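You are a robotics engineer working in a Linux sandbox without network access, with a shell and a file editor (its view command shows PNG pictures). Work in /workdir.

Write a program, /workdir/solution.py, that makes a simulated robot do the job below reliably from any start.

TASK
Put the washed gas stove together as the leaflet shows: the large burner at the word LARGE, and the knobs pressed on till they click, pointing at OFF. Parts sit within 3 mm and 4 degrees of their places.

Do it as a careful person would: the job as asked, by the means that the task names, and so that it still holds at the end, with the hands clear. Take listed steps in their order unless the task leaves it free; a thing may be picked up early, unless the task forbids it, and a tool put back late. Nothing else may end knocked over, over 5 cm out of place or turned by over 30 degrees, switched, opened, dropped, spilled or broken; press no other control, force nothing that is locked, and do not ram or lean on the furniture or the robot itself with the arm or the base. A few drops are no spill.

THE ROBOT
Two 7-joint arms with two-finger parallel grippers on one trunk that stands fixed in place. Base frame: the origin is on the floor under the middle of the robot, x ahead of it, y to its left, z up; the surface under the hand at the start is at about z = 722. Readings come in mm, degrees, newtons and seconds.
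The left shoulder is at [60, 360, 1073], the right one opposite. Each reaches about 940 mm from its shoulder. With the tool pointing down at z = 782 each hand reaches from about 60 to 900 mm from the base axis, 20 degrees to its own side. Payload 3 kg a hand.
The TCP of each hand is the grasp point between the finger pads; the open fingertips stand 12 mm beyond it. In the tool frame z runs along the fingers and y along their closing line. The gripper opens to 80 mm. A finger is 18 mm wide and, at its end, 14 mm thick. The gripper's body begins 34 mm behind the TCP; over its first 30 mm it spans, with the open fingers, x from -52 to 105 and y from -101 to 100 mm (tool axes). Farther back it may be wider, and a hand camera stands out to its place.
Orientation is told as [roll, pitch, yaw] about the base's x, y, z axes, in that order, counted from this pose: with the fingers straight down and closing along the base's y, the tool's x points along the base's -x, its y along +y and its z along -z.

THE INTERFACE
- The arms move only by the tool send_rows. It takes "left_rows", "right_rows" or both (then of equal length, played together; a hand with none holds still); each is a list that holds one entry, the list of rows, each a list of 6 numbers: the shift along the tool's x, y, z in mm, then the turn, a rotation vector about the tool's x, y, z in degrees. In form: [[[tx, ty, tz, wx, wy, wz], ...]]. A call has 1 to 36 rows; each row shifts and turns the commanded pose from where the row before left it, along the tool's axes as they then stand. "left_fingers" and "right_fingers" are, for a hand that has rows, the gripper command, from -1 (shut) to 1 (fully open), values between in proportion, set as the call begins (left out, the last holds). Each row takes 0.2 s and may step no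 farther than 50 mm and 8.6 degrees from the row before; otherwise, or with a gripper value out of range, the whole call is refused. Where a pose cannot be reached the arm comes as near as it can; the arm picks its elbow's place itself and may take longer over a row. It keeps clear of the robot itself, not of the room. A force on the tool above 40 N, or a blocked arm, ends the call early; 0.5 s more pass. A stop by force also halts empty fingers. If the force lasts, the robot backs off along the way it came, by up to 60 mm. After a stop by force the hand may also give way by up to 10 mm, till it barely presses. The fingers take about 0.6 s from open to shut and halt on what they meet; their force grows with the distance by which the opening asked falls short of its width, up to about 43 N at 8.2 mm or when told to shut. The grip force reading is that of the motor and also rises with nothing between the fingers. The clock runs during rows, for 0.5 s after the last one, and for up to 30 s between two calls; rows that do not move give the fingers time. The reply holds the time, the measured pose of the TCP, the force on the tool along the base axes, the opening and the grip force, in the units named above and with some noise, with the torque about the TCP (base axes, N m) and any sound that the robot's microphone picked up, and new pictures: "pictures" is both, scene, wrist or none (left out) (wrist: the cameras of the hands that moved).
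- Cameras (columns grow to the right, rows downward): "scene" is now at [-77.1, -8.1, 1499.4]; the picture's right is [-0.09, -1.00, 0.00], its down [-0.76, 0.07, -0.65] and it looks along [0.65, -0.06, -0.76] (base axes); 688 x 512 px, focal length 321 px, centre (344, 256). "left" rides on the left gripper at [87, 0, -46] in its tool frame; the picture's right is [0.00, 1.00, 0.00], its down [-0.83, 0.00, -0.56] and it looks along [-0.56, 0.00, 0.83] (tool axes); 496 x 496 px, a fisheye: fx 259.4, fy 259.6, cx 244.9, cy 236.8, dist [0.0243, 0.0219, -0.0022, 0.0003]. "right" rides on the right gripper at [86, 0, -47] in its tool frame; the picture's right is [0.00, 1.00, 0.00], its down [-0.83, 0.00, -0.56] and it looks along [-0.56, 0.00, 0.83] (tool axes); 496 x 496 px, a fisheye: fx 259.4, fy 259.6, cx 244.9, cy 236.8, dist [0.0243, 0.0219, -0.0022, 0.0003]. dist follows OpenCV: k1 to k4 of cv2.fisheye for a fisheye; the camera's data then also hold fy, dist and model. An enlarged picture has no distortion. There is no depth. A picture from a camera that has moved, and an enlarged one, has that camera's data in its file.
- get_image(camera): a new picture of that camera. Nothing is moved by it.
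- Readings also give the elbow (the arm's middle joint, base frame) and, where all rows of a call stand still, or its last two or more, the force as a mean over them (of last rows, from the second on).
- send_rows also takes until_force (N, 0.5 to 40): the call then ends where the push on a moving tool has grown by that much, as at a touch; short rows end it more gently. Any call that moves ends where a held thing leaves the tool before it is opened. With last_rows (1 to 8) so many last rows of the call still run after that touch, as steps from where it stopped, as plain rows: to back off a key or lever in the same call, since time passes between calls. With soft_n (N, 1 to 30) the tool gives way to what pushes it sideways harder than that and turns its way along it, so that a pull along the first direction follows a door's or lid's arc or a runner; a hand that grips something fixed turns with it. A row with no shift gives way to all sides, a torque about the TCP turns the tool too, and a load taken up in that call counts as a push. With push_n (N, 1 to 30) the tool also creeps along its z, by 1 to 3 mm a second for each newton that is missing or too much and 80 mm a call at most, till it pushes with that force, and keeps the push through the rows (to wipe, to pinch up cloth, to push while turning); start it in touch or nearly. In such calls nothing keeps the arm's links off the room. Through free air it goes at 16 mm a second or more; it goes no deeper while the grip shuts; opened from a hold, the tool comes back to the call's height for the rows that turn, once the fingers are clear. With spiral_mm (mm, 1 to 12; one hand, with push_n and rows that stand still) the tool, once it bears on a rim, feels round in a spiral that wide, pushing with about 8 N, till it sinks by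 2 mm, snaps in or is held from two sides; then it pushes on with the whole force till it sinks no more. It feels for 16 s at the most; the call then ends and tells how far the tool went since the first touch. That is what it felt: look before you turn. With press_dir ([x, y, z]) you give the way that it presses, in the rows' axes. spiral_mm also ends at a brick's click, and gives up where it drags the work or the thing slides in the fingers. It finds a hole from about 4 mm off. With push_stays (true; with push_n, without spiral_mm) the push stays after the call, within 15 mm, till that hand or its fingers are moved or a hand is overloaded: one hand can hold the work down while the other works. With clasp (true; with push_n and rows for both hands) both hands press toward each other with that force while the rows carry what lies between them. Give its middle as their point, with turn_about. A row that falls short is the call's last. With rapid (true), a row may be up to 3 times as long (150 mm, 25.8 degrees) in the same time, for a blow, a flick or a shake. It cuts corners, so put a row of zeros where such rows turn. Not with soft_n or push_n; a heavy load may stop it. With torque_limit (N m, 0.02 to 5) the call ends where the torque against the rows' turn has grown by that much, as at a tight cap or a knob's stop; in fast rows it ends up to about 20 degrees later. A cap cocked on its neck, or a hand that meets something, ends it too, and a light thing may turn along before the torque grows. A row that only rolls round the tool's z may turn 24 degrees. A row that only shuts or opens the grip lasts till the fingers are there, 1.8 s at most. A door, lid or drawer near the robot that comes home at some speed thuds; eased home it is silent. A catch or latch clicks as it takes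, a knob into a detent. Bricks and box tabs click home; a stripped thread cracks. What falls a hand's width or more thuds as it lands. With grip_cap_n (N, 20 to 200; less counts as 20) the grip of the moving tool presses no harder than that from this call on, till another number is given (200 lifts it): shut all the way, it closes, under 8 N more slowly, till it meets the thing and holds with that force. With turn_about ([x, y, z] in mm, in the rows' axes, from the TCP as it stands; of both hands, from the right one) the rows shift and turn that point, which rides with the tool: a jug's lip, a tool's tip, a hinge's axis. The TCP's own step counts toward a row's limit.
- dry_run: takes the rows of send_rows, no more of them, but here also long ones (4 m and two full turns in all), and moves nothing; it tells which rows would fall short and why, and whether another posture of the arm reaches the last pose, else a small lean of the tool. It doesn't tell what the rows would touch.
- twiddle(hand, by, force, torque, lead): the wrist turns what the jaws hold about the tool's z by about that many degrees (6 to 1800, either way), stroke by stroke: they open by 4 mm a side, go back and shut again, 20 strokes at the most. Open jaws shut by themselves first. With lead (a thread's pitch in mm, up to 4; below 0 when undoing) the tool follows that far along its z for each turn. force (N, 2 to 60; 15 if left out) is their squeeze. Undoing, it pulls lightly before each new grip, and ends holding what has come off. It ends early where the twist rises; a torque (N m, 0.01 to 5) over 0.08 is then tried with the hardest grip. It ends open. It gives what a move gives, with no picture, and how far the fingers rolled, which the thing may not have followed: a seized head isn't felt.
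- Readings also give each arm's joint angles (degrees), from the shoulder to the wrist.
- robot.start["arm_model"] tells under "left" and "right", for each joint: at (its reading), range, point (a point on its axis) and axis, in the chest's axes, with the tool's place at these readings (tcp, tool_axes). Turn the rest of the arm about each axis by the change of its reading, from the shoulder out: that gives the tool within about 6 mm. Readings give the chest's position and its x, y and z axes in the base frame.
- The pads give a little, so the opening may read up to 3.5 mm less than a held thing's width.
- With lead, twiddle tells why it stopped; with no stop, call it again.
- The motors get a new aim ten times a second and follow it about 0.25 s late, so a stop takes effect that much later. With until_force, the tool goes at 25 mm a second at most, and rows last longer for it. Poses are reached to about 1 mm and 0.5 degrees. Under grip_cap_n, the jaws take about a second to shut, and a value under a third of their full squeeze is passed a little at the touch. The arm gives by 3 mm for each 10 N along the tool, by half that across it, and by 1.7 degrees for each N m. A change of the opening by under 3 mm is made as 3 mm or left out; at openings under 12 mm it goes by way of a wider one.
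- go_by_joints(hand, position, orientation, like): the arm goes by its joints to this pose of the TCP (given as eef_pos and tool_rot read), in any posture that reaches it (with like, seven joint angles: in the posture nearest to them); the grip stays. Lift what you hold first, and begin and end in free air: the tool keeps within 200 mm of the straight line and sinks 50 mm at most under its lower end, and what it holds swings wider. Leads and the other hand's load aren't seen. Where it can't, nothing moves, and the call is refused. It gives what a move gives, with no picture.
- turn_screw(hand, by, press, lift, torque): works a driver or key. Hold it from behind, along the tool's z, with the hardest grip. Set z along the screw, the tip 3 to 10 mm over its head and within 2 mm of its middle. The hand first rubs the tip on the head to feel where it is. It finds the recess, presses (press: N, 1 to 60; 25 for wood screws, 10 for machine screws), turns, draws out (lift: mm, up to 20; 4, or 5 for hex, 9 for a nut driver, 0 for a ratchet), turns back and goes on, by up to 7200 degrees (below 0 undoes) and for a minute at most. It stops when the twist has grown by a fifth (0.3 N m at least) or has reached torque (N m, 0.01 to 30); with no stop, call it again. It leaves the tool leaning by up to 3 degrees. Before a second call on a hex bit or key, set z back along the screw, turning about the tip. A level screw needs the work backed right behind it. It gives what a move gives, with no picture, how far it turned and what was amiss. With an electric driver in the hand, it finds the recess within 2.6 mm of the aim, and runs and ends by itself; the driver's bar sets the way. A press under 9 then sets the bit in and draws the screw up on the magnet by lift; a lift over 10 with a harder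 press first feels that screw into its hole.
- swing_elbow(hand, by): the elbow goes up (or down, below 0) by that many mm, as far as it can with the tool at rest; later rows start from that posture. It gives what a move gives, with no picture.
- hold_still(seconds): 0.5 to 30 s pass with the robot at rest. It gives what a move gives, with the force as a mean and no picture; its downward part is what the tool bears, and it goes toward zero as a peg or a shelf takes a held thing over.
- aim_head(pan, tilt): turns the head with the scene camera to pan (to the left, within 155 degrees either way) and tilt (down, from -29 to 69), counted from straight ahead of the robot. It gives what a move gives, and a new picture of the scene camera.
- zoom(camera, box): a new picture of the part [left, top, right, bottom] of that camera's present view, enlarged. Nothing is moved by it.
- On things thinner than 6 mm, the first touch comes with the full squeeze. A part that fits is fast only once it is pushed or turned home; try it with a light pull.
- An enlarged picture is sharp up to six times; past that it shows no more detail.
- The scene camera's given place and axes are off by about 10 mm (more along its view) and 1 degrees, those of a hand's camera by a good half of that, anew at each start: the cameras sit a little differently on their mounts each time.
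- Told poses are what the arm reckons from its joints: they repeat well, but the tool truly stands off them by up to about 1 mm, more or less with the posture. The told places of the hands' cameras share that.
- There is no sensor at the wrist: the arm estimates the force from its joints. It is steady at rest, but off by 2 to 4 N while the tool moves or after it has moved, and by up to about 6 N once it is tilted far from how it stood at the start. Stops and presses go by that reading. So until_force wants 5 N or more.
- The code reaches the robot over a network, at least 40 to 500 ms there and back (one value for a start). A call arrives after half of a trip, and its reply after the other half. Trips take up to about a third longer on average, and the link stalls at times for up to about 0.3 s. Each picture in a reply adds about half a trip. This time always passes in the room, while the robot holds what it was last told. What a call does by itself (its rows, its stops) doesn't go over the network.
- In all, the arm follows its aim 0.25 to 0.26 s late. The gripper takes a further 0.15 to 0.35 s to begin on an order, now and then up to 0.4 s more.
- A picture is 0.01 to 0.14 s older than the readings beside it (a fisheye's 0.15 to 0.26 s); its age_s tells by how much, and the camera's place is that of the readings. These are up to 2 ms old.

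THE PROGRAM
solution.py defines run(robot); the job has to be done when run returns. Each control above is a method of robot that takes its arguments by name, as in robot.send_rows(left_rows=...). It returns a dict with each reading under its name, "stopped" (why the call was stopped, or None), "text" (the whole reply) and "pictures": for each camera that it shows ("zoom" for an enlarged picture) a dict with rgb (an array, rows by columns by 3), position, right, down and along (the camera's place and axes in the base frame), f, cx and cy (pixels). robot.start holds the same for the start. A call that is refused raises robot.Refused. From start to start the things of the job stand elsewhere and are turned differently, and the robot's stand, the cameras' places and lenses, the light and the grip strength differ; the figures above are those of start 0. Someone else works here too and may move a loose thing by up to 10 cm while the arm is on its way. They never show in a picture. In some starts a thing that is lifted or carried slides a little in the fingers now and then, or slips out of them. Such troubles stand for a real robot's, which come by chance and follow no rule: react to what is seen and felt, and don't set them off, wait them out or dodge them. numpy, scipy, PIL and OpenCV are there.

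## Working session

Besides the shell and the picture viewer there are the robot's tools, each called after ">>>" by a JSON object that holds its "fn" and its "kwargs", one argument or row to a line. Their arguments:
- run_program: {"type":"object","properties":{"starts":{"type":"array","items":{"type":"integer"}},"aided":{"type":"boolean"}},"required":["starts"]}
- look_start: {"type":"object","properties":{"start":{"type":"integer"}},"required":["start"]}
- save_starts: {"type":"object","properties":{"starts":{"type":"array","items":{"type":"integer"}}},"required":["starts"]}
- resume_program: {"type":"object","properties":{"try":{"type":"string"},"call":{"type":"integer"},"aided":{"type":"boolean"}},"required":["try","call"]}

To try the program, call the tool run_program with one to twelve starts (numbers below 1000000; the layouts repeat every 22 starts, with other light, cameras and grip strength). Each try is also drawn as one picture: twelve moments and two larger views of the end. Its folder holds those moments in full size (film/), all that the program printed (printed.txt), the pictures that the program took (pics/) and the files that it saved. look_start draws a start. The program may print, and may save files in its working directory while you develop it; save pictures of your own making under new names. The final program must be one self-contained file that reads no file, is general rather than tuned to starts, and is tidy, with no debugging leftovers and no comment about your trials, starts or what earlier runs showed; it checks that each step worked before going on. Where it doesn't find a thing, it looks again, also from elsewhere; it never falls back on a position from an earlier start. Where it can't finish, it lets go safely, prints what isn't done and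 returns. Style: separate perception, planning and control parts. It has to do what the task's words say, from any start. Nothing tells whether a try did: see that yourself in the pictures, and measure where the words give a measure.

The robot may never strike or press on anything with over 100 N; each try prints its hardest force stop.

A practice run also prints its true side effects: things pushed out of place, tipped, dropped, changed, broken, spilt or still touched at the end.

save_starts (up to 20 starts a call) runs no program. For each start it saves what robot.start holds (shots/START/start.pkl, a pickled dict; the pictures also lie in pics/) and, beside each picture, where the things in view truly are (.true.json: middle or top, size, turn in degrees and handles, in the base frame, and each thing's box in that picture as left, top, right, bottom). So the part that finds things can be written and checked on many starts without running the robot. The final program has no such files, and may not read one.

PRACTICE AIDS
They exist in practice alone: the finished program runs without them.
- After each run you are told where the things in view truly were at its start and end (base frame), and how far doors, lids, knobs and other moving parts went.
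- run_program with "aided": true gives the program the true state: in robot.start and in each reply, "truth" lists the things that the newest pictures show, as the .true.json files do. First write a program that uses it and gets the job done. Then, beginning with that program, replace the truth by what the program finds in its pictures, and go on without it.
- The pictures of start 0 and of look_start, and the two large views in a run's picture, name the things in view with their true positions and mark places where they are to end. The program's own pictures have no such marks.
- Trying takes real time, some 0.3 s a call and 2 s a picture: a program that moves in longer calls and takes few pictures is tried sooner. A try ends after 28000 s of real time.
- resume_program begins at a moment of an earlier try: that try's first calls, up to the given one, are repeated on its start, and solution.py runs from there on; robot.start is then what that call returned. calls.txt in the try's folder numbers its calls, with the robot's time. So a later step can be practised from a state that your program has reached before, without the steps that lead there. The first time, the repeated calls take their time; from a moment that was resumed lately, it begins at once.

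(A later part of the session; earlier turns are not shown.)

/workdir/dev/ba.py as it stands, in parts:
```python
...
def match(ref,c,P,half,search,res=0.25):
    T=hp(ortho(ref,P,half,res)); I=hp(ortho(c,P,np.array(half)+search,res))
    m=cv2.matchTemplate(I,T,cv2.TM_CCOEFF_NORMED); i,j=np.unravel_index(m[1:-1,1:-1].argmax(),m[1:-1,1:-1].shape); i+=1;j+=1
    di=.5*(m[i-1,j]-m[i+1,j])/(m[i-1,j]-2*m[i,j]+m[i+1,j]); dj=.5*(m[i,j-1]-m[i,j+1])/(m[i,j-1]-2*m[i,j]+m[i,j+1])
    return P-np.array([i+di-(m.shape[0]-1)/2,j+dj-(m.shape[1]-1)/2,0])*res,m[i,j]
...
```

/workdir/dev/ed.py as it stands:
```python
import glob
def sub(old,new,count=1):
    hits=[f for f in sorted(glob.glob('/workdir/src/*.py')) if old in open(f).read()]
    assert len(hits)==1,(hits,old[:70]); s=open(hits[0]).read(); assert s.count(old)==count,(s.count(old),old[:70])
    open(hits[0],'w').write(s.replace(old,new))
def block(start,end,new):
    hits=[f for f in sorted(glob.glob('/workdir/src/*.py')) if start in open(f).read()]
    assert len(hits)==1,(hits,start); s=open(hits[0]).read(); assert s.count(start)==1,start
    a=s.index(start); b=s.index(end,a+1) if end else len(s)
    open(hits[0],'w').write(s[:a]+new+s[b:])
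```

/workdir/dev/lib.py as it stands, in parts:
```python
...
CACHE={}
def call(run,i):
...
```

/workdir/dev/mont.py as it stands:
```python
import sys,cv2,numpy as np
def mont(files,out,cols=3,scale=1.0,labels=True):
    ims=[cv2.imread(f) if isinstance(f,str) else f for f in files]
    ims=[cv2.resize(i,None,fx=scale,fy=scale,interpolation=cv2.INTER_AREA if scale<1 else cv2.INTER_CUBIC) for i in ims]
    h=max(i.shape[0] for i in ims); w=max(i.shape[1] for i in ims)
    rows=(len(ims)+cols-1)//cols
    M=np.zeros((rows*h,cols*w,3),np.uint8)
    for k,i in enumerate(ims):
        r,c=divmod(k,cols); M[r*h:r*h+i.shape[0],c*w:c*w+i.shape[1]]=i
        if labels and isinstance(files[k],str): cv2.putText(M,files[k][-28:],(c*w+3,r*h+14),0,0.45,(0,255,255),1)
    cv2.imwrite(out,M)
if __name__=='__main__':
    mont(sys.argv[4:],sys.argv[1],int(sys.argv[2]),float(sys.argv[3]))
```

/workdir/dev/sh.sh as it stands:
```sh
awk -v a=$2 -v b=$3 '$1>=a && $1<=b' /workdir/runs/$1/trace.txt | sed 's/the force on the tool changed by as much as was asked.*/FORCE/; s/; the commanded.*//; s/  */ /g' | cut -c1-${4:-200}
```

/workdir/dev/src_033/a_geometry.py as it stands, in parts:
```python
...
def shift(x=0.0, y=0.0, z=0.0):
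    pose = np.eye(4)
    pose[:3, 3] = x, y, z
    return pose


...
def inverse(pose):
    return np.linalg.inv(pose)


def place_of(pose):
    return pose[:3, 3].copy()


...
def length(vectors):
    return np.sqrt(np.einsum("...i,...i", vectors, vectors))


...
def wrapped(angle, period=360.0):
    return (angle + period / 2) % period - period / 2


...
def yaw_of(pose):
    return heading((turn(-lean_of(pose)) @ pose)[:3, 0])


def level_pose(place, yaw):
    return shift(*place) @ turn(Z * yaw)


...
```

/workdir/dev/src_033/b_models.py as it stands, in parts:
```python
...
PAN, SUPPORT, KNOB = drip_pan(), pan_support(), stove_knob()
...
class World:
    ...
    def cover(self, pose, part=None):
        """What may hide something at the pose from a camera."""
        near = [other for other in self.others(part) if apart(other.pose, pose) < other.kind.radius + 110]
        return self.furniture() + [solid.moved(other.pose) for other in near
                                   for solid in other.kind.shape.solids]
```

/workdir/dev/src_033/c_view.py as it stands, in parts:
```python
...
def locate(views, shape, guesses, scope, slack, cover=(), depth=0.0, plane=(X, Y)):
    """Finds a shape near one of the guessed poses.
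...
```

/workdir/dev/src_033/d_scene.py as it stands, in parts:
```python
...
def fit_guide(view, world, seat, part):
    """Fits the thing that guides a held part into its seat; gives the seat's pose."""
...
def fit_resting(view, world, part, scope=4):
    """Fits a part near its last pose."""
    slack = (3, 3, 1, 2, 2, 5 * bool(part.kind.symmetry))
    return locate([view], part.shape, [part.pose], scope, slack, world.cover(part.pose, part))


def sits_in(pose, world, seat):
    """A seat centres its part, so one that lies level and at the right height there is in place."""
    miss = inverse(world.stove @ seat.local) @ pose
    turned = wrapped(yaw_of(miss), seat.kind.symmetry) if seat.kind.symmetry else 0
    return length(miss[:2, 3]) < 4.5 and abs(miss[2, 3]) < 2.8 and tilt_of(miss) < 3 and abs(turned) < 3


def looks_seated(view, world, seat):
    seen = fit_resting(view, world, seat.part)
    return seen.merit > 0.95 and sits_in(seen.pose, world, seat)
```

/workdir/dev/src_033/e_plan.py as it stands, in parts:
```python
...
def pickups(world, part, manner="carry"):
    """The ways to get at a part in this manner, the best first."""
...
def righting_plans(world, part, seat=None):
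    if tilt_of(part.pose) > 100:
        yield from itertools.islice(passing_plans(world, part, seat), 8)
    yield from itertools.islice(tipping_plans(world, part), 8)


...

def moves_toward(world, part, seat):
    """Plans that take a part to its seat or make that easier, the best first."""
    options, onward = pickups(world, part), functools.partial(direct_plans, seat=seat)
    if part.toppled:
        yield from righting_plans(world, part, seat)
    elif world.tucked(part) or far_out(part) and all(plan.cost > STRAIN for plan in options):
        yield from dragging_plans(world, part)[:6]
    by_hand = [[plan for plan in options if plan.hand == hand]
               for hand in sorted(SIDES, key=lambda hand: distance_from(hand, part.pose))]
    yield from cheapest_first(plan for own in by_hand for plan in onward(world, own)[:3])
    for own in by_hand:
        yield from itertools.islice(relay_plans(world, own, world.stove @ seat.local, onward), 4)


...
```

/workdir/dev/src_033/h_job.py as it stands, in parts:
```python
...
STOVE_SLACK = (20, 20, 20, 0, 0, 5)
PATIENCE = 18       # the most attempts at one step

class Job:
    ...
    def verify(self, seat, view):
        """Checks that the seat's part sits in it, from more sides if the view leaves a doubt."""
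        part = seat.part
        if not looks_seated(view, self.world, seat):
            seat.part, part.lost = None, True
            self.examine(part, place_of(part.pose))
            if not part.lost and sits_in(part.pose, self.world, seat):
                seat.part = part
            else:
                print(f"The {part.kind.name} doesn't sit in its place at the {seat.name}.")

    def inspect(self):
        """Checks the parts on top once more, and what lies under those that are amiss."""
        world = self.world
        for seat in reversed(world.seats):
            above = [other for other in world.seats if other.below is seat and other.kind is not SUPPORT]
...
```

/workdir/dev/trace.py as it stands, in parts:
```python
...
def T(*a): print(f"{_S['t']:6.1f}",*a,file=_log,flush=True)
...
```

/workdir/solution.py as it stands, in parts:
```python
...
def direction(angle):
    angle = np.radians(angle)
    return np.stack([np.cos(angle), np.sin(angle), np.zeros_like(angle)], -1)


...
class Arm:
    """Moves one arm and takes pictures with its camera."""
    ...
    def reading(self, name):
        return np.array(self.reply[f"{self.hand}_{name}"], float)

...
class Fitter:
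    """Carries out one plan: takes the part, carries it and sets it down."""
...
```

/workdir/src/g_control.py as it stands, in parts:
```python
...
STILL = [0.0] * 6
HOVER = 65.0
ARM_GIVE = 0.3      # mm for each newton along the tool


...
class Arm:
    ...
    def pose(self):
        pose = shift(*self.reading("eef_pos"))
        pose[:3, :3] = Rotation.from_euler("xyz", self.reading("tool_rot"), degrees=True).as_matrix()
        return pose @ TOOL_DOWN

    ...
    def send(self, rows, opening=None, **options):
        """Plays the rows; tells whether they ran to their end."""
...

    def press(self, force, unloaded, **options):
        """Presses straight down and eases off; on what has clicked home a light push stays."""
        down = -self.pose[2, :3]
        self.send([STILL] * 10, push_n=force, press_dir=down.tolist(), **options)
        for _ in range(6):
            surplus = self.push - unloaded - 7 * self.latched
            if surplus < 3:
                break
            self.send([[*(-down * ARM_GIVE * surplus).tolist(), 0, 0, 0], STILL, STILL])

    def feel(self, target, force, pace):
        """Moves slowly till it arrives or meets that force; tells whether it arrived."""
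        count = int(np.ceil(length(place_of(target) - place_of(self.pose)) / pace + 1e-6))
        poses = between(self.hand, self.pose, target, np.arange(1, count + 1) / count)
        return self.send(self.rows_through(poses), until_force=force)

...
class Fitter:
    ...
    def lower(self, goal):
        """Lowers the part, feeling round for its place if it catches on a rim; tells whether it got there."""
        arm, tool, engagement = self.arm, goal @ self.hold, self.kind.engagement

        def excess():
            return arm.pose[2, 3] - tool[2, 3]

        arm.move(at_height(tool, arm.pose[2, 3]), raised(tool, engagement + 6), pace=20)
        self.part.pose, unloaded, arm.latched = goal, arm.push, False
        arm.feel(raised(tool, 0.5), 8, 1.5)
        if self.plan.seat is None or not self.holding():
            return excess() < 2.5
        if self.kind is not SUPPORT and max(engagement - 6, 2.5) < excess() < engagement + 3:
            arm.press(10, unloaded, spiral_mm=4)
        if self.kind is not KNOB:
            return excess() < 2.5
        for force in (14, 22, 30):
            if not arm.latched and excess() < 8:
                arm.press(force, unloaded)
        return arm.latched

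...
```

```bash
cd /workdir/dev && bash sh.sh 033_start147 892 1066 170 | grep -v "take_stock\|fit_guide"; cat > q3.py <<'E'
from lib import *
# drift of seated parts between the check after placing and the final inspection
for r in sorted(glob.glob('../runs/03[123]_*')):
    r=r.split('/')[-1]; L=open(f'../runs/{r}/trace.txt').read().split('\n')
    out={}
    for l in L:
        m=re.match(r'\s*(\S+) #(\d+) fit_resting pan support \S+ \[(.*?)\]\[(.*?)\]',l)
        if not m: continue
        v,W,p=call(r,int(m.group(2)))[:3]
        if p.pose[2,3]<W.table+40: continue
        d=p.pose[:3,:3]@np.array(m.group(3).split(),float)
        out.setdefault(int(round((inverse(W.stove)@p.pose)[1,3]/190)),[]).append(d[:2])
    print(r[4:],*[f"{k:2d}: {length(v[0]):.1f}>{length(v[-1]):.1f} (d {length(v[-1]-v[0]):.1f})" for k,v in sorted(out.items())])
E
python q3.py
```

```text
 892.9 PLAN right knob [ 642.6 -728.9 724.8] pitch 0 cost 8 right spindle
 906.8 #91 fit_resting knob 0.98+0.77 [ 0.2 0.3 -0.2][-0.1 0.1 -1.1]
 908.9 routes 3 [ 101 -613 -13] [ 101 -433 -13] [ 101 -433 78] [-122 -279 78] [-122 -65 78] [-102 -65 78]
 918.9 #92 fit_held 0.97+0.73 [-0.5 0.1 -0. ][ 0. -0. -0.1]
 925.4 >> stopped in row 13 (right hand): FORCE
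 925.4 at [473.7, -165.2, 828.7] [0.0, 0.0, -4.5] F [-2.0, -0.2, 1.6] o 11.0 [ 33. 13. -7. 145. 4. 22. 27.]
 925.4 felt False [-0.4 -0.3 0.4] [-2. -0.2 1.6]
 928.1 at [474.2, -164.8, 828.5] [0.0, 0.0, -4.5] F [-4.4, -2.0, 12.1] o 11.0 [ 33. 13. -7. 145. 4. 22. 27.]
 929.4 at [474.1, -164.8, 828.6] [0.0, 0.0, -4.5] F [-0.4, -1.4, 4.6] o 11.0 [ 33. 13. -7. 145. 4. 22. 27.]
 933.5 >> heard: snap
 933.5 at [474.0, -164.8, 827.2] [0.0, 0.1, -4.5] F [-6.5, -2.5, 20.9] o 11.0 [ 33. 13. -7. 145. 4. 22. 27.]
 934.8 at [474.0, -164.8, 827.2] [0.0, 0.1, -4.5] F [-3.7, -1.0, 11.7] o 11.0 [ 33. 13. -7. 145. 4. 22. 27.]
 941.5 #94 fit_resting knob 0.88+0.67 [-0.7 -0. 0.1][0.3 0. 1.6]
 941.5 PLAN right knob [ 509.7 -727.8 724.8] pitch 0 cost 7 middle spindle
 956.2 #96 fit_resting knob 0.90+0.84 [ 0.3 -0.3 -0.1][ 0.1 -0.4 -0.5]
 958.1 routes 3 [ -31 -623 -13] [ 44 -443 -13] [ 44 -443 78] [-122 -279 78] [-122 0 78] [-112 0 78]
 969.2 #97 fit_held 0.95+0.80 [ 0.8 -0.1 0. ][ 0. -0. 0.1]
 975.5 felt True [0.2 0.2 0.4] [0.6 0.3 1.5]
 978.2 at [479.8, -99.9, 828.4] [-0.1, 0.2, 175.3] F [-3.1, -2.2, 13.6] o 11.0 [ 31. 17. 1. 139. -1. 24. -143.]
 979.6 at [479.7, -99.8, 828.5] [-0.2, 0.2, 175.3] F [-2.8, 0.2, 7.3] o 11.0 [ 31. 17. 1. 139. -1. 24. -143.]
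 983.7 at [479.8, -99.9, 828.3] [-0.1, 0.2, 175.3] F [-7.1, -2.8, 21.7] o 11.0 [ 31. 17. 1. 138. -1. 24. -143.]
 985.0 at [479.8, -99.9, 828.5] [-0.2, 0.3, 175.3] F [-1.8, -1.7, 8.4] o 11.0 [ 30. 17. 1. 139. -1. 24. -143.]
 989.1 >> heard: snap
 989.1 at [479.6, -100.1, 827.4] [-0.2, 0.3, 175.2] F [-9.8, -5.3, 30.7] o 11.0 [ 30. 17. 1. 139. -1. 24. -143.]
 990.4 at [479.6, -100.1, 827.5] [-0.2, 0.3, 175.3] F [-4.9, -2.0, 14.2] o 11.0 [ 30. 17. 2. 139. -1. 24. -143.]
 997.1 #99 fit_resting knob 0.90+0.78 [ 0.5 -0. 0.2][ 0.1 -1.2 -0.1]
 997.1 PLAN right knob [ 416. -693.8 724.8] pitch 0 cost 7 left spindle
1012.6 #101 fit_resting knob 0.94+0.73 [ 0.5 -0.1 -0.5][ 0.1 -0.5 0.3]
1014.5 routes 3 [-128 -597 -13] [ 42 -428 -13] [ 42 -428 78] [-122 -279 78] [-122 65 78] [-112 65 78]
1026.5 #102 fit_held 0.97+0.82 [ 0.4 -0. 0. ][ 0. -0. 0.2]
1032.8 felt True [ 0.4 -0.1 1.2] [ 0.4 -0.7 5. ]
1035.6 at [485.9, -35.0, 829.3] [-0.1, 0.4, 175.7] F [-0.8, -2.7, 13.2] o 11.0 [ 28. 22. 8. 130. -7. 28. -133.]
1036.9 at [485.7, -35.0, 829.4] [-0.1, 0.4, 175.7] F [1.3, 0.5, 6.4] o 11.0 [ 28. 22. 9. 130. -7. 28. -133.]
1042.3 >> heard: snap
1042.3 at [486.0, -35.4, 828.1] [0.0, 0.4, 175.7] F [-4.4, -4.2, 22.4] o 11.0 [ 28. 22. 9. 130. -7. 28. -133.]
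1043.7 at [486.0, -35.4, 828.1] [-0.1, 0.4, 175.7] F [-1.6, -2.3, 13.9] o 11.0 [ 28. 22. 9. 130. -8. 28. -133.]
1050.4 #104 fit_resting knob 0.89+0.67 [ 0.7 -0.4 0.4][ 0.1 -1.3 0.2]
1059.1 #105 fit_resting knob 0.92+0.64 [-0.5 -0. -0. ][ 0.2 -0.1 0.5]
1061.4 #106 fit_resting knob 0.92+0.63 [-0.5 -0.1 0.1][ 0.2 -0. 0.4]
1063.8 #107 fit_resting knob 0.88+0.64 [-0.7 0. 0.1][ 0.4 -0.3 0.9]
start118 -1: 1.3>0.9 (d 1.4)  0: 0.9>0.7 (d 0.8)  1: 1.8>1.6 (d 0.4)
start119 -1: 1.6>1.5 (d 0.2)  0: 0.5>0.9 (d 0.4)  1: 0.5>0.9 (d 0.4)
start121 -1: 1.6>1.2 (d 0.5)  0: 1.0>0.7 (d 0.4)  1: 0.7>0.6 (d 0.2)
start125 -1: 1.0>0.8 (d 0.5)  0: 1.4>1.6 (d 0.3)  1: 0.7>0.9 (d 0.5)
start126 -1: 0.9>1.1 (d 0.9)  0: 0.6>0.9 (d 1.3)  1: 0.3>0.9 (d 0.8)
start127 -1: 0.6>0.3 (d 0.3)  0: 1.4>1.1 (d 0.3)  1: 0.5>0.6 (d 0.2)
start128 -1: 0.6>0.6 (d 0.0)  0: 0.8>1.0 (d 0.9)  1: 0.8>0.8 (d 0.0)
start130 -1: 0.5>0.6 (d 0.6)  0: 0.4>0.9 (d 0.6)  1: 0.4>0.1 (d 0.4)
start131 -1: 1.9>2.2 (d 0.3)  0: 0.5>0.6 (d 0.1)  1: 0.5>0.5 (d 0.4)
start132 -1: 0.7>0.7 (d 0.4)  0: 0.8>0.7 (d 0.3)  1: 0.9>0.9 (d 0.4)
start133 -1: 0.7>0.8 (d 0.1)  0: 1.6>1.7 (d 0.2)  1: 0.5>0.5 (d 0.1)
start134 -1: 0.7>0.6 (d 1.1)  0: 0.9>0.8 (d 0.5)  1: 0.9>0.6 (d 0.4)
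start135 -1: 1.4>1.8 (d 0.4)  0: 1.1>1.4 (d 0.5)  1: 0.4>0.9 (d 0.5)
start136 -1: 0.5>0.4 (d 0.4)  0: 0.1>0.4 (d 0.5)  1: 0.5>0.5 (d 0.2)
start137 -1: 0.9>0.9 (d 0.0)  0: 0.5>0.6 (d 0.3)  1: 1.4>1.7 (d 0.3)
start138 -1: 0.6>0.8 (d 0.6)  0: 0.5>1.0 (d 0.6)  1: 0.4>0.6 (d 0.2)
start139 -1: 0.5>0.4 (d 0.1)  0: 0.9>0.5 (d 0.4)  1: 0.2>0.4 (d 0.5)
start140 -1: 1.1>1.4 (d 0.3)  0: 1.4>1.9 (d 0.6)  1: 0.3>0.1 (d 0.2)
start141 -1: 1.3>1.7 (d 1.3)  0: 0.8>0.5 (d 0.3)  1: 0.9>0.7 (d 0.2)
start142 -1: 0.9>0.8 (d 1.7)  0: 0.9>1.1 (d 1.4)  1: 0.2>0.1 (d 0.2)
start143 -1: 0.4>1.7 (d 1.4)  0: 0.6>1.9 (d 1.4)  1: 1.1>0.8 (d 0.5)
start144 -1: 1.4>1.5 (d 0.4)  0: 0.6>0.8 (d 0.4)  1: 1.5>1.7 (d 0.8)
start145 -1: 0.2>1.0 (d 0.9)  0: 1.1>1.7 (d 0.8)  1: 0.6>0.6 (d 0.1)
start146 -1: 0.6>0.5 (d 0.7)  0: 0.7>1.0 (d 0.3)  1: 0.5>1.7 (d 1.6)
start147 -1: 1.1>3.3 (d 2.2)  0: 1.4>0.9 (d 0.7)  1: 0.8>1.2 (d 0.5)
start148 -1: 1.0>0.9 (d 1.1)  0: 0.6>1.1 (d 1.0)  1: 0.3>0.8 (d 1.1)
start149 -1: 1.4>1.2 (d 0.8)  0: 1.2>2.7 (d 1.7)  1: 0.3>1.3 (d 1.3)
start150 -1: 0.3>0.4 (d 0.1)  0: 0.4>0.1 (d 0.4)  1: 0.9>1.1 (d 0.2)
start151 -1: 0.4>0.8 (d 0.5)  0: 0.9>1.1 (d 0.2)  1: 0.9>0.1 (d 0.9)
start152 -1: 0.9>0.1 (d 0.9)  0: 0.4>0.9 (d 1.2)  1: 0.9>0.4 (d 0.7)
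start153 -1: 0.8>1.4 (d 0.7)  0: 0.8>0.5 (d 1.3)  1: 0.6>1.4 (d 1.0)
```

```bash
cd /workdir/dev && cat > q4.py <<'E'
from lib import *
r=sys.argv[1]; a,b=int(sys.argv[2]),int(sys.argv[3]); k=int(sys.argv[4])
W=call(r,b)[1]; p=W.steps[4][k].part
for i in range(a,b+1):
    v=call(r,i)[0]; n,t=CACHE[r][i][:2]
    if n=='fit_guide': continue
    v=v[0] if isinstance(v,list) else v
    s=locate([v],SUPPORT.shape,[p.pose],5,(3,3,0.1,0.1,0.1,3),W.cover(p.pose,p))
    if s.merit>0.8: print(i,n,t,round(s.merit,2),len(s.points),place_of(s.pose)-place_of(p.pose),round(wrapped(yaw_of(s.pose)-yaw_of(p.pose)),1),'dist',round(length(v.eye-place_of(p.pose))))
E
python q4.py 033_start147 88 110 2; grep -n "PLAN.*support\|fit_resting pan support" ../runs/033_start149/trace.txt | cut -c1-120
```

```text
88 fit_resting 887.8 1.56 228 [ 0.81 -0.33  0.  ] -0.1 dist 209
92 fit_held 918.9 1.54 114 [ 0.11  0.91 -0.01] -0.1 dist 238
94 fit_resting 941.5 1.57 115 [ 0.01  0.67 -0.01] -0.1 dist 254
97 fit_held 969.2 1.68 12 [ 1.18  1.78 -0.  ] 0.0 dist 222
99 fit_resting 997.1 1.65 28 [ 0.74  1.34 -0.  ] 0.6 dist 232
100 take_stock 1005.9 0.85 17 [-13.74  -8.21  -0.02] -0.0 dist 489
105 fit_resting 1059.1 1.48 165 [ 2.92 -0.35 -0.01] -0.3 dist 304
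106 fit_resting 1061.4 1.67 223 [ 3.43 -0.48  0.01] -0.3 dist 336
107 fit_resting 1063.8 1.67 162 [ 3.21  0.4  -0.  ] -0.1 dist 377
108 fit_resting 1067.1 1.51 202 [ 3.26 -0.84  0.01] -0.3 dist 230
109 fit_resting 1070.1 1.63 68 [ 3.73 -0.48 -0.  ] -0.5 dist 286
98: 612.6 PLAN right pan support [ 668.6 -341.2  717.3] pitch 0 cost 4 middle burner
100: 625.9 #62 fit_resting pan support 0.87+0.71 [-0.3 -0.4 -0.5][-0.1 -0.3 -0. ]
105: 643.4 #65 fit_resting pan support 0.72+0.50 [ 0.3 -1.2  0.1][-0.2 -0.1  0.4]
106: 643.4 PLAN right pan support [ 942.5 -235.6  717.3] pitch 42 cost -43 ('hook', array([ 813.7, -253.7,  717.3]))
109: 663.0 #67 fit_resting pan support 0.81+0.59 [ 0.1  0.3 -0.8][ 0.1 -0.1 -0. ]
110: 673.0 PLAN right pan support [ 813.7 -253.7  717.3] pitch 0 cost 9 left burner
112: 680.8 PLAN right pan support [ 827.1 -265.1  717.3] pitch 0 cost 9 left burner
114: 696.0 #70 fit_resting pan support 0.84+0.80 [-0.2  0.1  0.2][-0.1 -0.3  0. ]
119: 716.3 #73 fit_resting pan support 0.82+0.60 [-0.1 -0.3  0.3][ 0.  -0.8  0.1]
120: 716.3 PLAN right pan support [ 454.2 -358.6  717.3] pitch 0 cost 1 right burner
122: 732.7 #75 fit_resting pan support 0.81+0.70 [-0.2  0.4 -0.2][-0.1  0.1  0.1]
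127: 750.5 #78 fit_resting pan support 0.86+0.62 [ 1.3 -0.4  0.1][-0.2 -0.5  0.2]
177: 955.2 #98 fit_resting pan support 0.77+0.65 [ 0.7 -1.  -0.3][-0.2 -0.2  0.2]
178: 958.6 #99 fit_resting pan support 0.71+0.51 [-0.4 -2.7  0. ][-0.1 -0.2  0.4]
179: 962.0 #100 fit_resting pan support 0.71+0.51 [-1.3  0.2  0.3][-0.5  0.4  0.1]
```

```bash
cd /workdir/dev && python - <<'E'
from ed import *
block('    def press(self, force, unloaded, **options):','    def feel(self, target','''    def lower_aim(self, by):
        """On something firm this changes the tool's push rather than its height."""
        row = [*(-self.pose[2, :3] * by / 2).tolist(), 0, 0, 0]
        self.send([row, row, STILL, STILL])

    def ease_off(self, unloaded):
        """Takes the push away; on what has clicked home a light one stays."""
        for _ in range(8):
            surplus = self.push - unloaded - 7 * self.latched
            if surplus < 3:
                break
            self.lower_aim(-ARM_GIVE * surplus)

    def feel_round(self, unloaded):
        self.send([STILL] * 10, push_n=10, press_dir=(-self.pose[2, :3]).tolist(), spiral_mm=4)
        self.ease_off(unloaded)

    def press_home(self, unloaded):
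        """Presses down a little harder at a time, till a catch clicks."""
        for _ in range(16):
            if self.latched or self.push - unloaded > FIRM_PUSH:
                break
            self.lower_aim(1.2)
        self.ease_off(unloaded)

''')
sub('''ARM_GIVE = 0.3      # mm for each newton along the tool
''','''ARM_GIVE = 0.2      # the least that the arm gives, in mm for each newton
FIRM_PUSH = 31.0
''')
sub('''            arm.press(10, unloaded, spiral_mm=4)
''','''            arm.feel_round(unloaded)
''')
sub('''        for force in (14, 22, 30):
            if not arm.latched and excess() < 8:
                arm.press(force, unloaded)
''','''        if excess() < 8:
            arm.press_home(unloaded)
''')
sub('''def looks_seated(view, world, seat):
    seen = fit_resting(view, world, seat.part)
    return seen.merit > 0.95 and sits_in(seen.pose, world, seat)
''','''def looks_seated(view, world, seat):
    seen = fit_resting(view, world, seat.part)
    return seen.merit > 0.95 and sits_in(seen.pose, world, seat)


def off_centre(view, world, seat):
    """The level offset of a pan support from the middle of its pan, in which it has some play."""
    part = seat.part
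    seen = locate([view], part.shape, [part.pose], 4, (3, 3, 0, 0, 0, 3), world.cover(part.pose, part))
    return (place_of(seen.pose) - place_of(fit_guide(view, world, seat, part).pose))[:2]
''')
E
cat > q5.py <<'E'
from lib import *
for r in sorted(glob.glob('../runs/03[123]_*')):
    r=r.split('/')[-1]; L=open(f'../runs/{r}/trace.txt').read().split('\n')
    out={}
    for l in L:
        m=re.match(r'\s*(\S+) #(\d+) fit_resting pan support \S+ \[(.*?)\]\[(.*?)\]',l)
        if not m: continue
        v,W,p=call(r,int(m.group(2)))[:3]
        s=[s for s in W.seats if s.part is p]
        if not s: continue
        out.setdefault(s[0].name[0],[]).append((off_centre(v,W,s[0]),fit_guide(v,W,s[0],p).merit))
    print(r[9:],*[f"{k} {v[0][0][0]:4.1f},{v[0][0][1]:4.1f} >{v[-1][0][0]:4.1f},{v[-1][0][1]:4.1f} m{min(x[1] for x in v):.1f}|" for k,v in sorted(out.items())])
E
python q5.py
```

```text
118 l  0.3,-1.4 > 0.1,-1.5 m1.8| m  1.0, 1.0 > 0.7, 0.7 m1.8| r -1.1,-0.3 >-1.3,-0.0 m1.6|
119 l -0.7,-0.0 >-0.5, 0.1 m1.3| m -0.6,-0.9 >-0.7,-0.7 m1.4| r  1.1, 0.8 > 1.0, 0.8 m1.6|
121 l  0.5,-0.2 > 0.0,-0.3 m1.8| m -0.3, 0.6 >-1.1, 0.6 m1.5| r -1.2, 0.6 >-1.5, 0.7 m1.6|
125 l  0.5,-0.3 > 0.6,-0.8 m1.6| m  1.0, 0.7 > 0.9, 0.7 m1.5| r  1.0,-0.3 > 0.9,-0.2 m1.7|
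126 l -0.3,-0.4 >-0.9,-0.4 m1.8| m  0.5, 0.4 > 0.2, 0.6 m1.8| r  0.5,-0.0 > 0.4, 0.4 m1.7|
127 l  0.3,-0.5 >-0.0,-0.8 m1.7| m -0.2, 1.1 >-0.4, 1.2 m1.5| r  0.3, 0.3 > 0.1, 0.5 m1.6|
128 l  0.2, 0.7 > 0.1, 0.7 m1.6| m  0.5, 0.2 > 0.1, 0.4 m1.6| r  0.4,-0.4 > 0.4,-0.2 m1.5|
130 l -0.3, 0.2 >-0.5, 0.5 m1.3| m  0.2,-0.3 > 0.1, 0.4 m1.2| r  0.6, 0.2 > 0.7,-0.0 m1.4|
131 l -0.2, 0.6 >-0.8, 0.3 m1.5| m -0.3,-0.1 >-0.2, 0.5 m1.4| r -0.5, 1.2 >-0.3, 1.6 m1.5|
132 l -0.3,-0.6 >-0.8,-0.6 m1.3| m  0.1, 0.5 > 0.1, 0.6 m1.4| r  0.4, 0.6 > 0.2, 0.7 m1.7|
133 l  0.2, 0.0 > 0.3, 0.2 m1.7| m -0.2, 1.0 >-0.2, 1.2 m1.7| r -0.1, 0.4 > 0.0, 0.6 m1.8|
134 l  0.7, 0.5 > 0.7, 0.4 m1.8| m -0.0,-0.2 > 0.4,-0.3 m1.6| r  0.2, 0.4 > 0.3, 0.1 m1.5|
135 l  0.5, 0.4 > 0.1, 0.6 m1.8| m -0.0, 1.1 >-0.1, 1.3 m1.6| r -0.2, 1.0 >-0.4, 1.2 m1.7|
136 l -0.1,-0.3 >-0.5,-0.0 m1.5| m  0.7,-0.4 >-0.0,-0.1 m1.6| r  0.1,-0.4 > 0.0,-0.2 m1.7|
137 l -0.0, 1.1 > 0.1, 1.3 m1.7| m  0.6,-0.5 > 0.1,-0.4 m1.6| r -0.9, 0.4 >-1.3, 0.5 m1.7|
138 l  0.3,-0.2 > 0.1,-0.6 m1.4| m -0.0, 0.4 > 0.3, 0.2 m1.4| r -0.5,-0.8 >-0.5, 0.1 m1.6|
139 l -0.1,-0.7 > 0.1,-0.2 m1.7| m  0.7,-0.4 > 0.6,-0.1 m1.7| r  0.1,-0.5 > 0.1,-0.2 m1.6|
140 l  0.9,-0.6 >-0.3,-0.4 m1.4| m  0.7, 0.9 > 0.5, 0.9 m1.5| r  0.5, 1.0 >-0.3, 0.9 m1.5|
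141 l  1.0, 0.7 > 0.6, 0.7 m1.9| m  0.4,-0.3 > 0.2,-0.0 m1.7| r  0.6,-0.3 > 0.5, 0.1 m1.7|
142 l -0.4, 0.4 >-0.4, 0.2 m1.6| m -0.7, 0.6 >-0.7, 0.6 m1.5| r  0.8, 0.3 > 0.3, 0.4 m1.6|
143 l  0.8, 0.3 > 0.6,-0.2 m1.9| m  0.0,-0.8 >-0.4,-0.8 m1.4| r -0.5, 0.2 >-0.5, 0.2 m1.5|
144 l -0.4, 0.7 >-0.9, 0.8 m1.4| m -1.0, 0.2 >-0.6, 0.1 m1.4| r  0.2, 1.6 > 0.4, 1.9 m1.5|
145 l  0.6, 0.2 > 0.4, 0.9 m1.5| m -1.2, 0.3 >-1.1, 0.4 m1.2| r -0.3, 0.3 >-0.3, 0.3 m1.5|
146 l  0.2,-0.3 > 0.1,-0.4 m1.8| m -0.8,-0.5 >-0.3,-0.1 m1.5| r -0.3, 0.4 >-0.1, 0.6 m1.7|
147 l  0.5,-0.5 > 0.4,-0.4 m1.9| m  0.7,-0.8 > 0.6,-0.8 m1.7| r  0.7,-0.2 > 2.2,-0.7 m1.7|
148 l  0.0, 0.0 > 0.3,-0.7 m1.7| m  0.6, 0.2 > 0.3,-0.1 m1.4| r  0.4, 0.0 > 0.5,-0.0 m1.6|
149 l  0.6,-0.2 >-0.0,-0.4 m1.4| m  0.9,-0.3 > 0.5,-0.0 m1.4| r  0.8, 0.8 > 0.5, 1.1 m1.5|
150 l -0.4, 0.0 >-1.0, 0.2 m1.5| m -0.0,-0.4 >-0.1,-0.1 m1.5| r -0.5,-0.7 >-0.4, 0.0 m1.6|
151 l  0.0, 0.7 >-0.3, 0.8 m1.8| m  0.8, 0.2 > 0.8, 0.4 m1.6| r -0.8,-0.1 >-0.6,-0.1 m1.7|
152 l  0.9, 0.6 > 0.3, 0.3 m1.6| m -0.0, 0.5 >-0.3, 0.4 m1.7| r  1.0,-0.1 > 0.9, 0.0 m1.7|
153 l -0.3, 0.5 >-0.2, 0.2 m1.8| m  0.5,-1.4 > 0.3,-1.5 m1.6| r  0.3, 0.3 > 0.4, 0.8 m1.6|
```

```bash
cd /workdir/dev && python - <<'E'
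from ed import *
sub('''                print(f"The {part.kind.name} doesn't sit in its place at the {seat.name}.")
''','''                print(f"The {part.kind.name} doesn't sit in its place at the {seat.name}.")
        elif seat.kind is SUPPORT and length(offset := off_centre(view, self.world, seat)) > SUPPORT_PLAY:
            print(f"The {part.kind.name} at the {seat.name} needs centring.")
            middle = level_pose(place_of(self.world.stove @ seat.local), yaw_of(part.pose))
            seat.part, part.pose = None, shift(*offset) @ middle
''')
sub('''PATIENCE = 18 ''','''SUPPORT_PLAY = 1.8  # how far a pan support may stand off the middle of its pan
PATIENCE = 18 ''')
sub('''def moves_toward(world, part, seat):
    """Plans that take a part to its seat or make that easier, the best first."""
    options, onward = pickups(world, part), functools.partial(direct_plans, seat=seat)
    if part.toppled:
        yield from righting_plans(world, part, seat)
''','''def moves_toward(world, part, seat):
    """Plans that take a part to its seat or make that easier, the best first."""
    options, onward = pickups(world, part), functools.partial(direct_plans, seat=seat)
    if part.toppled:
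        yield from righting_plans(world, part, seat)
    elif part.kind is SUPPORT and sits_in(part.pose, world, seat):
        middle = level_pose(place_of(world.stove @ seat.local), yaw_of(part.pose))
        yield from (replace(plan, manner="pinch", goal=middle, seat=seat) for plan in options[:6])
''')
E
grep -n "def matching" -A12 ../src/e_plan.py | head -5; cat drops.py | head -40
```

```text
524:def matching(world, seats):
525-    """Pairs of a loose part and a seat that are the least trouble in all, the easiest first."""
526-    parts = [part for part in world.loose_parts() if not part.lost and any(seat.kind is part.kind for seat in seats)]
527-    options = {part: pickups(world, part) for part in parts}
528-    costs = {(part, seat): min([400, *(plan.cost for plan in direct_plans(world, options[part], seat))])

_rng=None; _dropped=set(); _carry=Fitter.carry
def _dcarry(s):
    global _rng
    if _rng is None: _rng=np.random.default_rng(int(s.world.stove[2,3]*1000)%100000)
    if s.plan.seat is None or s.part in _dropped or _rng.random()>0.6:
        _dropped.add(s.part); return _carry(s)
    _dropped.add(s.part); arm=s.arm; send=arm.send
    def bad(rows,opening=None,**k):
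        del arm.send; n=int(_rng.integers(3,min(len(rows)-2,22)))
        if send(rows[:n]): send(rows[n:n+4],s.plan.opening)
        T('DROP',s.kind.name,n,len(rows)); arm.reply=dict(arm.reply,stopped='dev drop'); return False
    arm.send=bad; _carry(s)
Fitter.carry=_dcarry
```

```bash
cd /workdir && cat > dev/offc.py <<'E'

_aim=Fitter.aim; _n=[0]
def _oaim(s):
    g=_aim(s)
    if s.kind is SUPPORT and s.plan.seat:
        _n[0]+=1; g=shift(*2.2*direction(_n[0]*130+s.world.stove[2,3]*1000))@g
    return g
Fitter.aim=_oaim
_oc=off_centre; _first=set()
def off_centre(v,w,seat):
    r=_oc(v,w,seat); T('   OFFC',seat.name,r)
    if seat not in _first and len(_first)<2: _first.add(seat); return r*0
    return r
E
cat >> dev/trace.py <<'E'
_la=Arm.lower_aim
def _lower_aim(s,by):
    _la(s,by); T('   aim',round(by,1),s.reading('eef_pos'),s.reading('wrist_force'),s.latched)
Arm.lower_aim=_lower_aim
E
cat src/*.py dev/trace.py dev/offc.py > solution.py; python -c "import solution"
```

```text
(no output)
```

>>> {"fn": "run_program", "kwargs": {
  "starts": [151,147,118,134]
}}

```text
start 151: the program ran to its end; ended at 859 s after 437 calls; force stops 0; side effects: none; picture: runs/034_start151/film.png
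truly, at the start (base frame, mm): drip pan middle [462.0, 267.0, 735.0], turned -99.0 degrees; large burner base middle [820.0, 93.0, 745.0], turned -106.0 degrees; large flame ring middle [734.0, -237.0, 737.0], turned -110.0 degrees; large burner cap middle [417.0, 416.0, 737.0], turned -178.0 degrees; pan support middle [341.0, -489.0, 759.0], turned -105.0 degrees; drip pan middle [635.0, 258.0, 735.0], turned -8.0 degrees; small burner base middle [768.0, -8.0, 745.0], turned -75.0 degrees; small flame ring middle [719.0, -326.0, 737.0], turned -98.0 degrees; small burner cap middle [618.0, 468.0, 737.0], turned -95.0 degrees; pan support middle [556.0, -533.0, 759.0], turned -106.0 degrees; drip pan middle [902.0, 329.0, 735.0], turned 97.0 degrees; small burner base middle [726.0, -137.0, 745.0], turned 83.0 degrees; small flame ring middle [755.0, -461.0, 737.0], turned -163.0 degrees; small burner cap middle [594.0, 392.0, 737.0], turned -105.0 degrees; pan support middle [767.0, -619.0, 759.0], turned 139.0 degrees; stove knob middle [285.0, -614.0, 743.0], turned -83.0 degrees
truly, at the end (base frame, mm): drip pan middle [506.0, 57.0, 807.0], turned -123.0 degrees; large burner base middle [505.0, 57.0, 819.0], turned -114.0 degrees; large flame ring middle [506.0, 58.0, 839.0], turned -164.0 degrees; large burner cap middle [505.0, 58.0, 848.0], turned 142.0 degrees; pan support middle [505.0, 58.0, 834.0], turned -99.0 degrees; drip pan middle [562.0, -144.0, 807.0], turned -47.0 degrees; small burner base middle [448.0, -319.0, 819.0], turned -158.0 degrees; small flame ring middle [448.0, -320.0, 839.0], turned 134.0 degrees; small burner cap middle [561.0, -145.0, 848.0], turned -149.0 degrees; pan support middle [448.0, -321.0, 834.0], turned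 -99.0 degrees; drip pan middle [448.0, -320.0, 807.0], turned 43.0 degrees; small burner base middle [561.0, -144.0, 819.0], turned -15.0 degrees; small flame ring middle [562.0, -145.0, 839.0], turned -128.0 degrees; small burner cap middle [448.0, -320.0, 848.0], turned -173.0 degrees; pan support middle [563.0, -143.0, 834.0], turned 171.0 degrees; stove knob middle [376.0, -181.0, 817.0], turned -98.0 degrees
The stove is put together.

start 147: the program ran to its end; ended at 1246 s after 543 calls; force stops 0; side effects: none; picture: runs/034_start147/film.png
truly, at the start (base frame, mm): drip pan middle [510.0, 337.0, 732.0], turned 170.0 degrees; large burner base middle [854.0, 166.0, 741.0], turned 15.0 degrees; large flame ring middle [890.0, -474.0, 733.0], turned -152.0 degrees; large burner cap middle [600.0, 505.0, 733.0], turned -48.0 degrees; pan support middle [427.0, -499.0, 756.0], turned -112.0 degrees; drip pan middle [684.0, 268.0, 732.0], turned -90.0 degrees; small burner base middle [889.0, 44.0, 741.0], turned 160.0 degrees; small flame ring middle [858.0, -221.0, 733.0], turned -90.0 degrees; small burner cap middle [717.0, 509.0, 733.0], turned -153.0 degrees; pan support middle [613.0, -551.0, 756.0], turned -104.0 degrees; drip pan middle [983.0, 342.0, 732.0], turned 42.0 degrees; small burner base middle [984.0, 110.0, 741.0], turned -76.0 degrees; small flame ring middle [804.0, -316.0, 733.0], turned 101.0 degrees; small burner cap middle [749.0, 401.0, 733.0], turned -109.0 degrees; pan support middle [814.0, -662.0, 756.0], turned -167.0 degrees; stove knob middle [415.0, -694.0, 739.0], turned 126.0 degrees
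truly, at the end (base frame, mm): drip pan middle [656.0, -115.0, 804.0], turned 135.0 degrees; large burner base middle [588.0, 82.0, 815.0], turned 11.0 degrees; large flame ring middle [588.0, 83.0, 835.0], turned -113.0 degrees; large burner cap middle [588.0, 83.0, 844.0], turned -97.0 degrees; pan support middle [555.0, -298.0, 831.0], turned -95.0 degrees; drip pan middle [587.0, 82.0, 804.0], turned -109.0 degrees; small burner base middle [933.0, 26.0, 741.0], turned 124.0 degrees; small flame ring middle [858.0, -221.0, 733.0], turned -90.0 degrees; small burner cap middle [555.0, -295.0, 844.0], turned -38.0 degrees; pan support middle [804.0, 264.0, 756.0], turned 120.0 degrees; drip pan middle [556.0, -298.0, 804.0], turned -5.0 degrees; small burner base middle [555.0, -296.0, 815.0], turned -103.0 degrees; small flame ring middle [555.0, -296.0, 835.0], turned -9.0 degrees; small burner cap middle [749.0, 401.0, 733.0], turned -109.0 degrees; pan support middle [588.0, 82.0, 831.0], turned -95.0 degrees; stove knob middle [485.0, -36.0, 813.0], turned -95.0 degrees
Setback: the hand met something on its way to the drip pan.
Setback: no small burner base is in sight and within reach.
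Setback: no small burner base is in sight and within reach.
The pan support at the right burner needs centring.
The pan support at the left burner needs centring.
Not done: the small burner base at the middle burner, the small flame ring at the middle burner, the small burner cap at the middle burner, the pan support at the middle burner.

start 118: the program ran to its end; ended at 1053 s after 589 calls; force stops 0; side effects: none; picture: runs/034_start118/film.png
truly, at the start (base frame, mm): drip pan middle [370.0, 648.0, 728.0], turned -90.0 degrees; large burner base middle [753.0, 540.0, 738.0], turned -90.0 degrees; large flame ring middle [748.0, 179.0, 730.0], turned -67.0 degrees; large burner cap middle [313.0, 804.0, 730.0], turned -39.0 degrees; pan support middle [407.0, -102.0, 752.0], turned -89.0 degrees; drip pan middle [556.0, 657.0, 728.0], turned -86.0 degrees; small burner base middle [752.0, 404.0, 738.0], turned -63.0 degrees; small flame ring middle [754.0, 82.0, 730.0], turned 166.0 degrees; small burner cap middle [497.0, 801.0, 730.0], turned -121.0 degrees; pan support middle [614.0, -115.0, 752.0], turned -85.0 degrees; drip pan middle [863.0, 687.0, 728.0], turned 16.0 degrees; small burner base middle [755.0, 282.0, 738.0], turned 22.0 degrees; small flame ring middle [762.0, -30.0, 730.0], turned 86.0 degrees; small burner cap middle [681.0, 708.0, 730.0], turned -159.0 degrees; pan support middle [840.0, -193.0, 752.0], turned 40.0 degrees; stove knob middle [412.0, -305.0, 736.0], turned 54.0 degrees
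truly, at the end (base frame, mm): drip pan middle [479.0, 468.0, 800.0], turned -115.0 degrees; large burner base middle [478.0, 470.0, 812.0], turned -88.0 degrees; large flame ring middle [479.0, 470.0, 832.0], turned 54.0 degrees; large burner cap middle [478.0, 471.0, 841.0], turned -82.0 degrees; pan support middle [480.0, 468.0, 827.0], turned 2.0 degrees; drip pan middle [493.0, 89.0, 800.0], turned -113.0 degrees; small burner base middle [571.0, 283.0, 812.0], turned 29.0 degrees; small flame ring middle [570.0, 283.0, 832.0], turned -102.0 degrees; small burner cap middle [570.0, 283.0, 841.0], turned -178.0 degrees; pan support middle [570.0, 282.0, 827.0], turned -88.0 degrees; drip pan middle [571.0, 282.0, 800.0], turned -177.0 degrees; small burner base middle [493.0, 90.0, 812.0], turned 84.0 degrees; small flame ring middle [494.0, 90.0, 832.0], turned 58.0 degrees; small burner cap middle [494.0, 90.0, 841.0], turned 144.0 degrees; pan support middle [493.0, 89.0, 827.0], turned 92.0 degrees; stove knob middle [391.0, 341.0, 810.0], turned -88.0 degrees
Setback: the hand met something on its way to the drip pan.
The pan support at the left burner needs centring.
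The pan support at the right burner needs centring.
The pan support at the middle burner needs centring.
The pan support at the right burner needs centring.
The stove is put together.

start 134: the program ran to its end; ended at 980 s after 482 calls; force stops 0; side effects: none; picture: runs/034_start134/film.png
truly, at the start (base frame, mm): drip pan middle [267.0, 636.0, 726.0], turned -94.0 degrees; large burner base middle [663.0, 546.0, 736.0], turned 73.0 degrees; large flame ring middle [721.0, 248.0, 728.0], turned -89.0 degrees; large burner cap middle [367.0, 820.0, 728.0], turned -72.0 degrees; pan support middle [446.0, -175.0, 750.0], turned -81.0 degrees; drip pan middle [466.0, 627.0, 726.0], turned -77.0 degrees; small burner base middle [674.0, 440.0, 736.0], turned -84.0 degrees; small flame ring middle [749.0, 88.0, 728.0], turned -168.0 degrees; small burner cap middle [610.0, 864.0, 728.0], turned 8.0 degrees; pan support middle [632.0, -131.0, 750.0], turned -76.0 degrees; drip pan middle [688.0, 730.0, 726.0], turned 1.0 degrees; small burner base middle [702.0, 355.0, 736.0], turned -22.0 degrees; small flame ring middle [885.0, 76.0, 728.0], turned 96.0 degrees; small burner cap middle [481.0, 877.0, 728.0], turned 132.0 degrees; pan support middle [869.0, -173.0, 750.0], turned 91.0 degrees; stove knob middle [481.0, -305.0, 734.0], turned 73.0 degrees
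truly, at the end (base frame, mm): drip pan middle [492.0, 54.0, 798.0], turned 174.0 degrees; large burner base middle [405.0, 425.0, 810.0], turned 71.0 degrees; large flame ring middle [405.0, 425.0, 830.0], turned 14.0 degrees; large burner cap middle [406.0, 425.0, 839.0], turned -119.0 degrees; pan support middle [407.0, 423.0, 825.0], turned 13.0 degrees; drip pan middle [531.0, 258.0, 798.0], turned -91.0 degrees; small burner base middle [491.0, 53.0, 810.0], turned -23.0 degrees; small flame ring middle [530.0, 258.0, 830.0], turned -80.0 degrees; small burner cap middle [490.0, 51.0, 839.0], turned -66.0 degrees; pan support middle [493.0, 56.0, 825.0], turned -77.0 degrees; drip pan middle [406.0, 424.0, 798.0], turned -16.0 degrees; small burner base middle [530.0, 259.0, 810.0], turned 51.0 degrees; small flame ring middle [490.0, 52.0, 830.0], turned 112.0 degrees; small burner cap middle [531.0, 258.0, 839.0], turned 84.0 degrees; pan support middle [529.0, 258.0, 825.0], turned 103.0 degrees; stove knob middle [344.0, 281.0, 808.0], turned -77.0 degrees
Setback: the right arm can't reach a place to look from.
Setback: the left arm was stopped (stopped in row 20 (left hand): the held thing left the tool; the commanded pose is now the measured one).
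The stove is put together.
```

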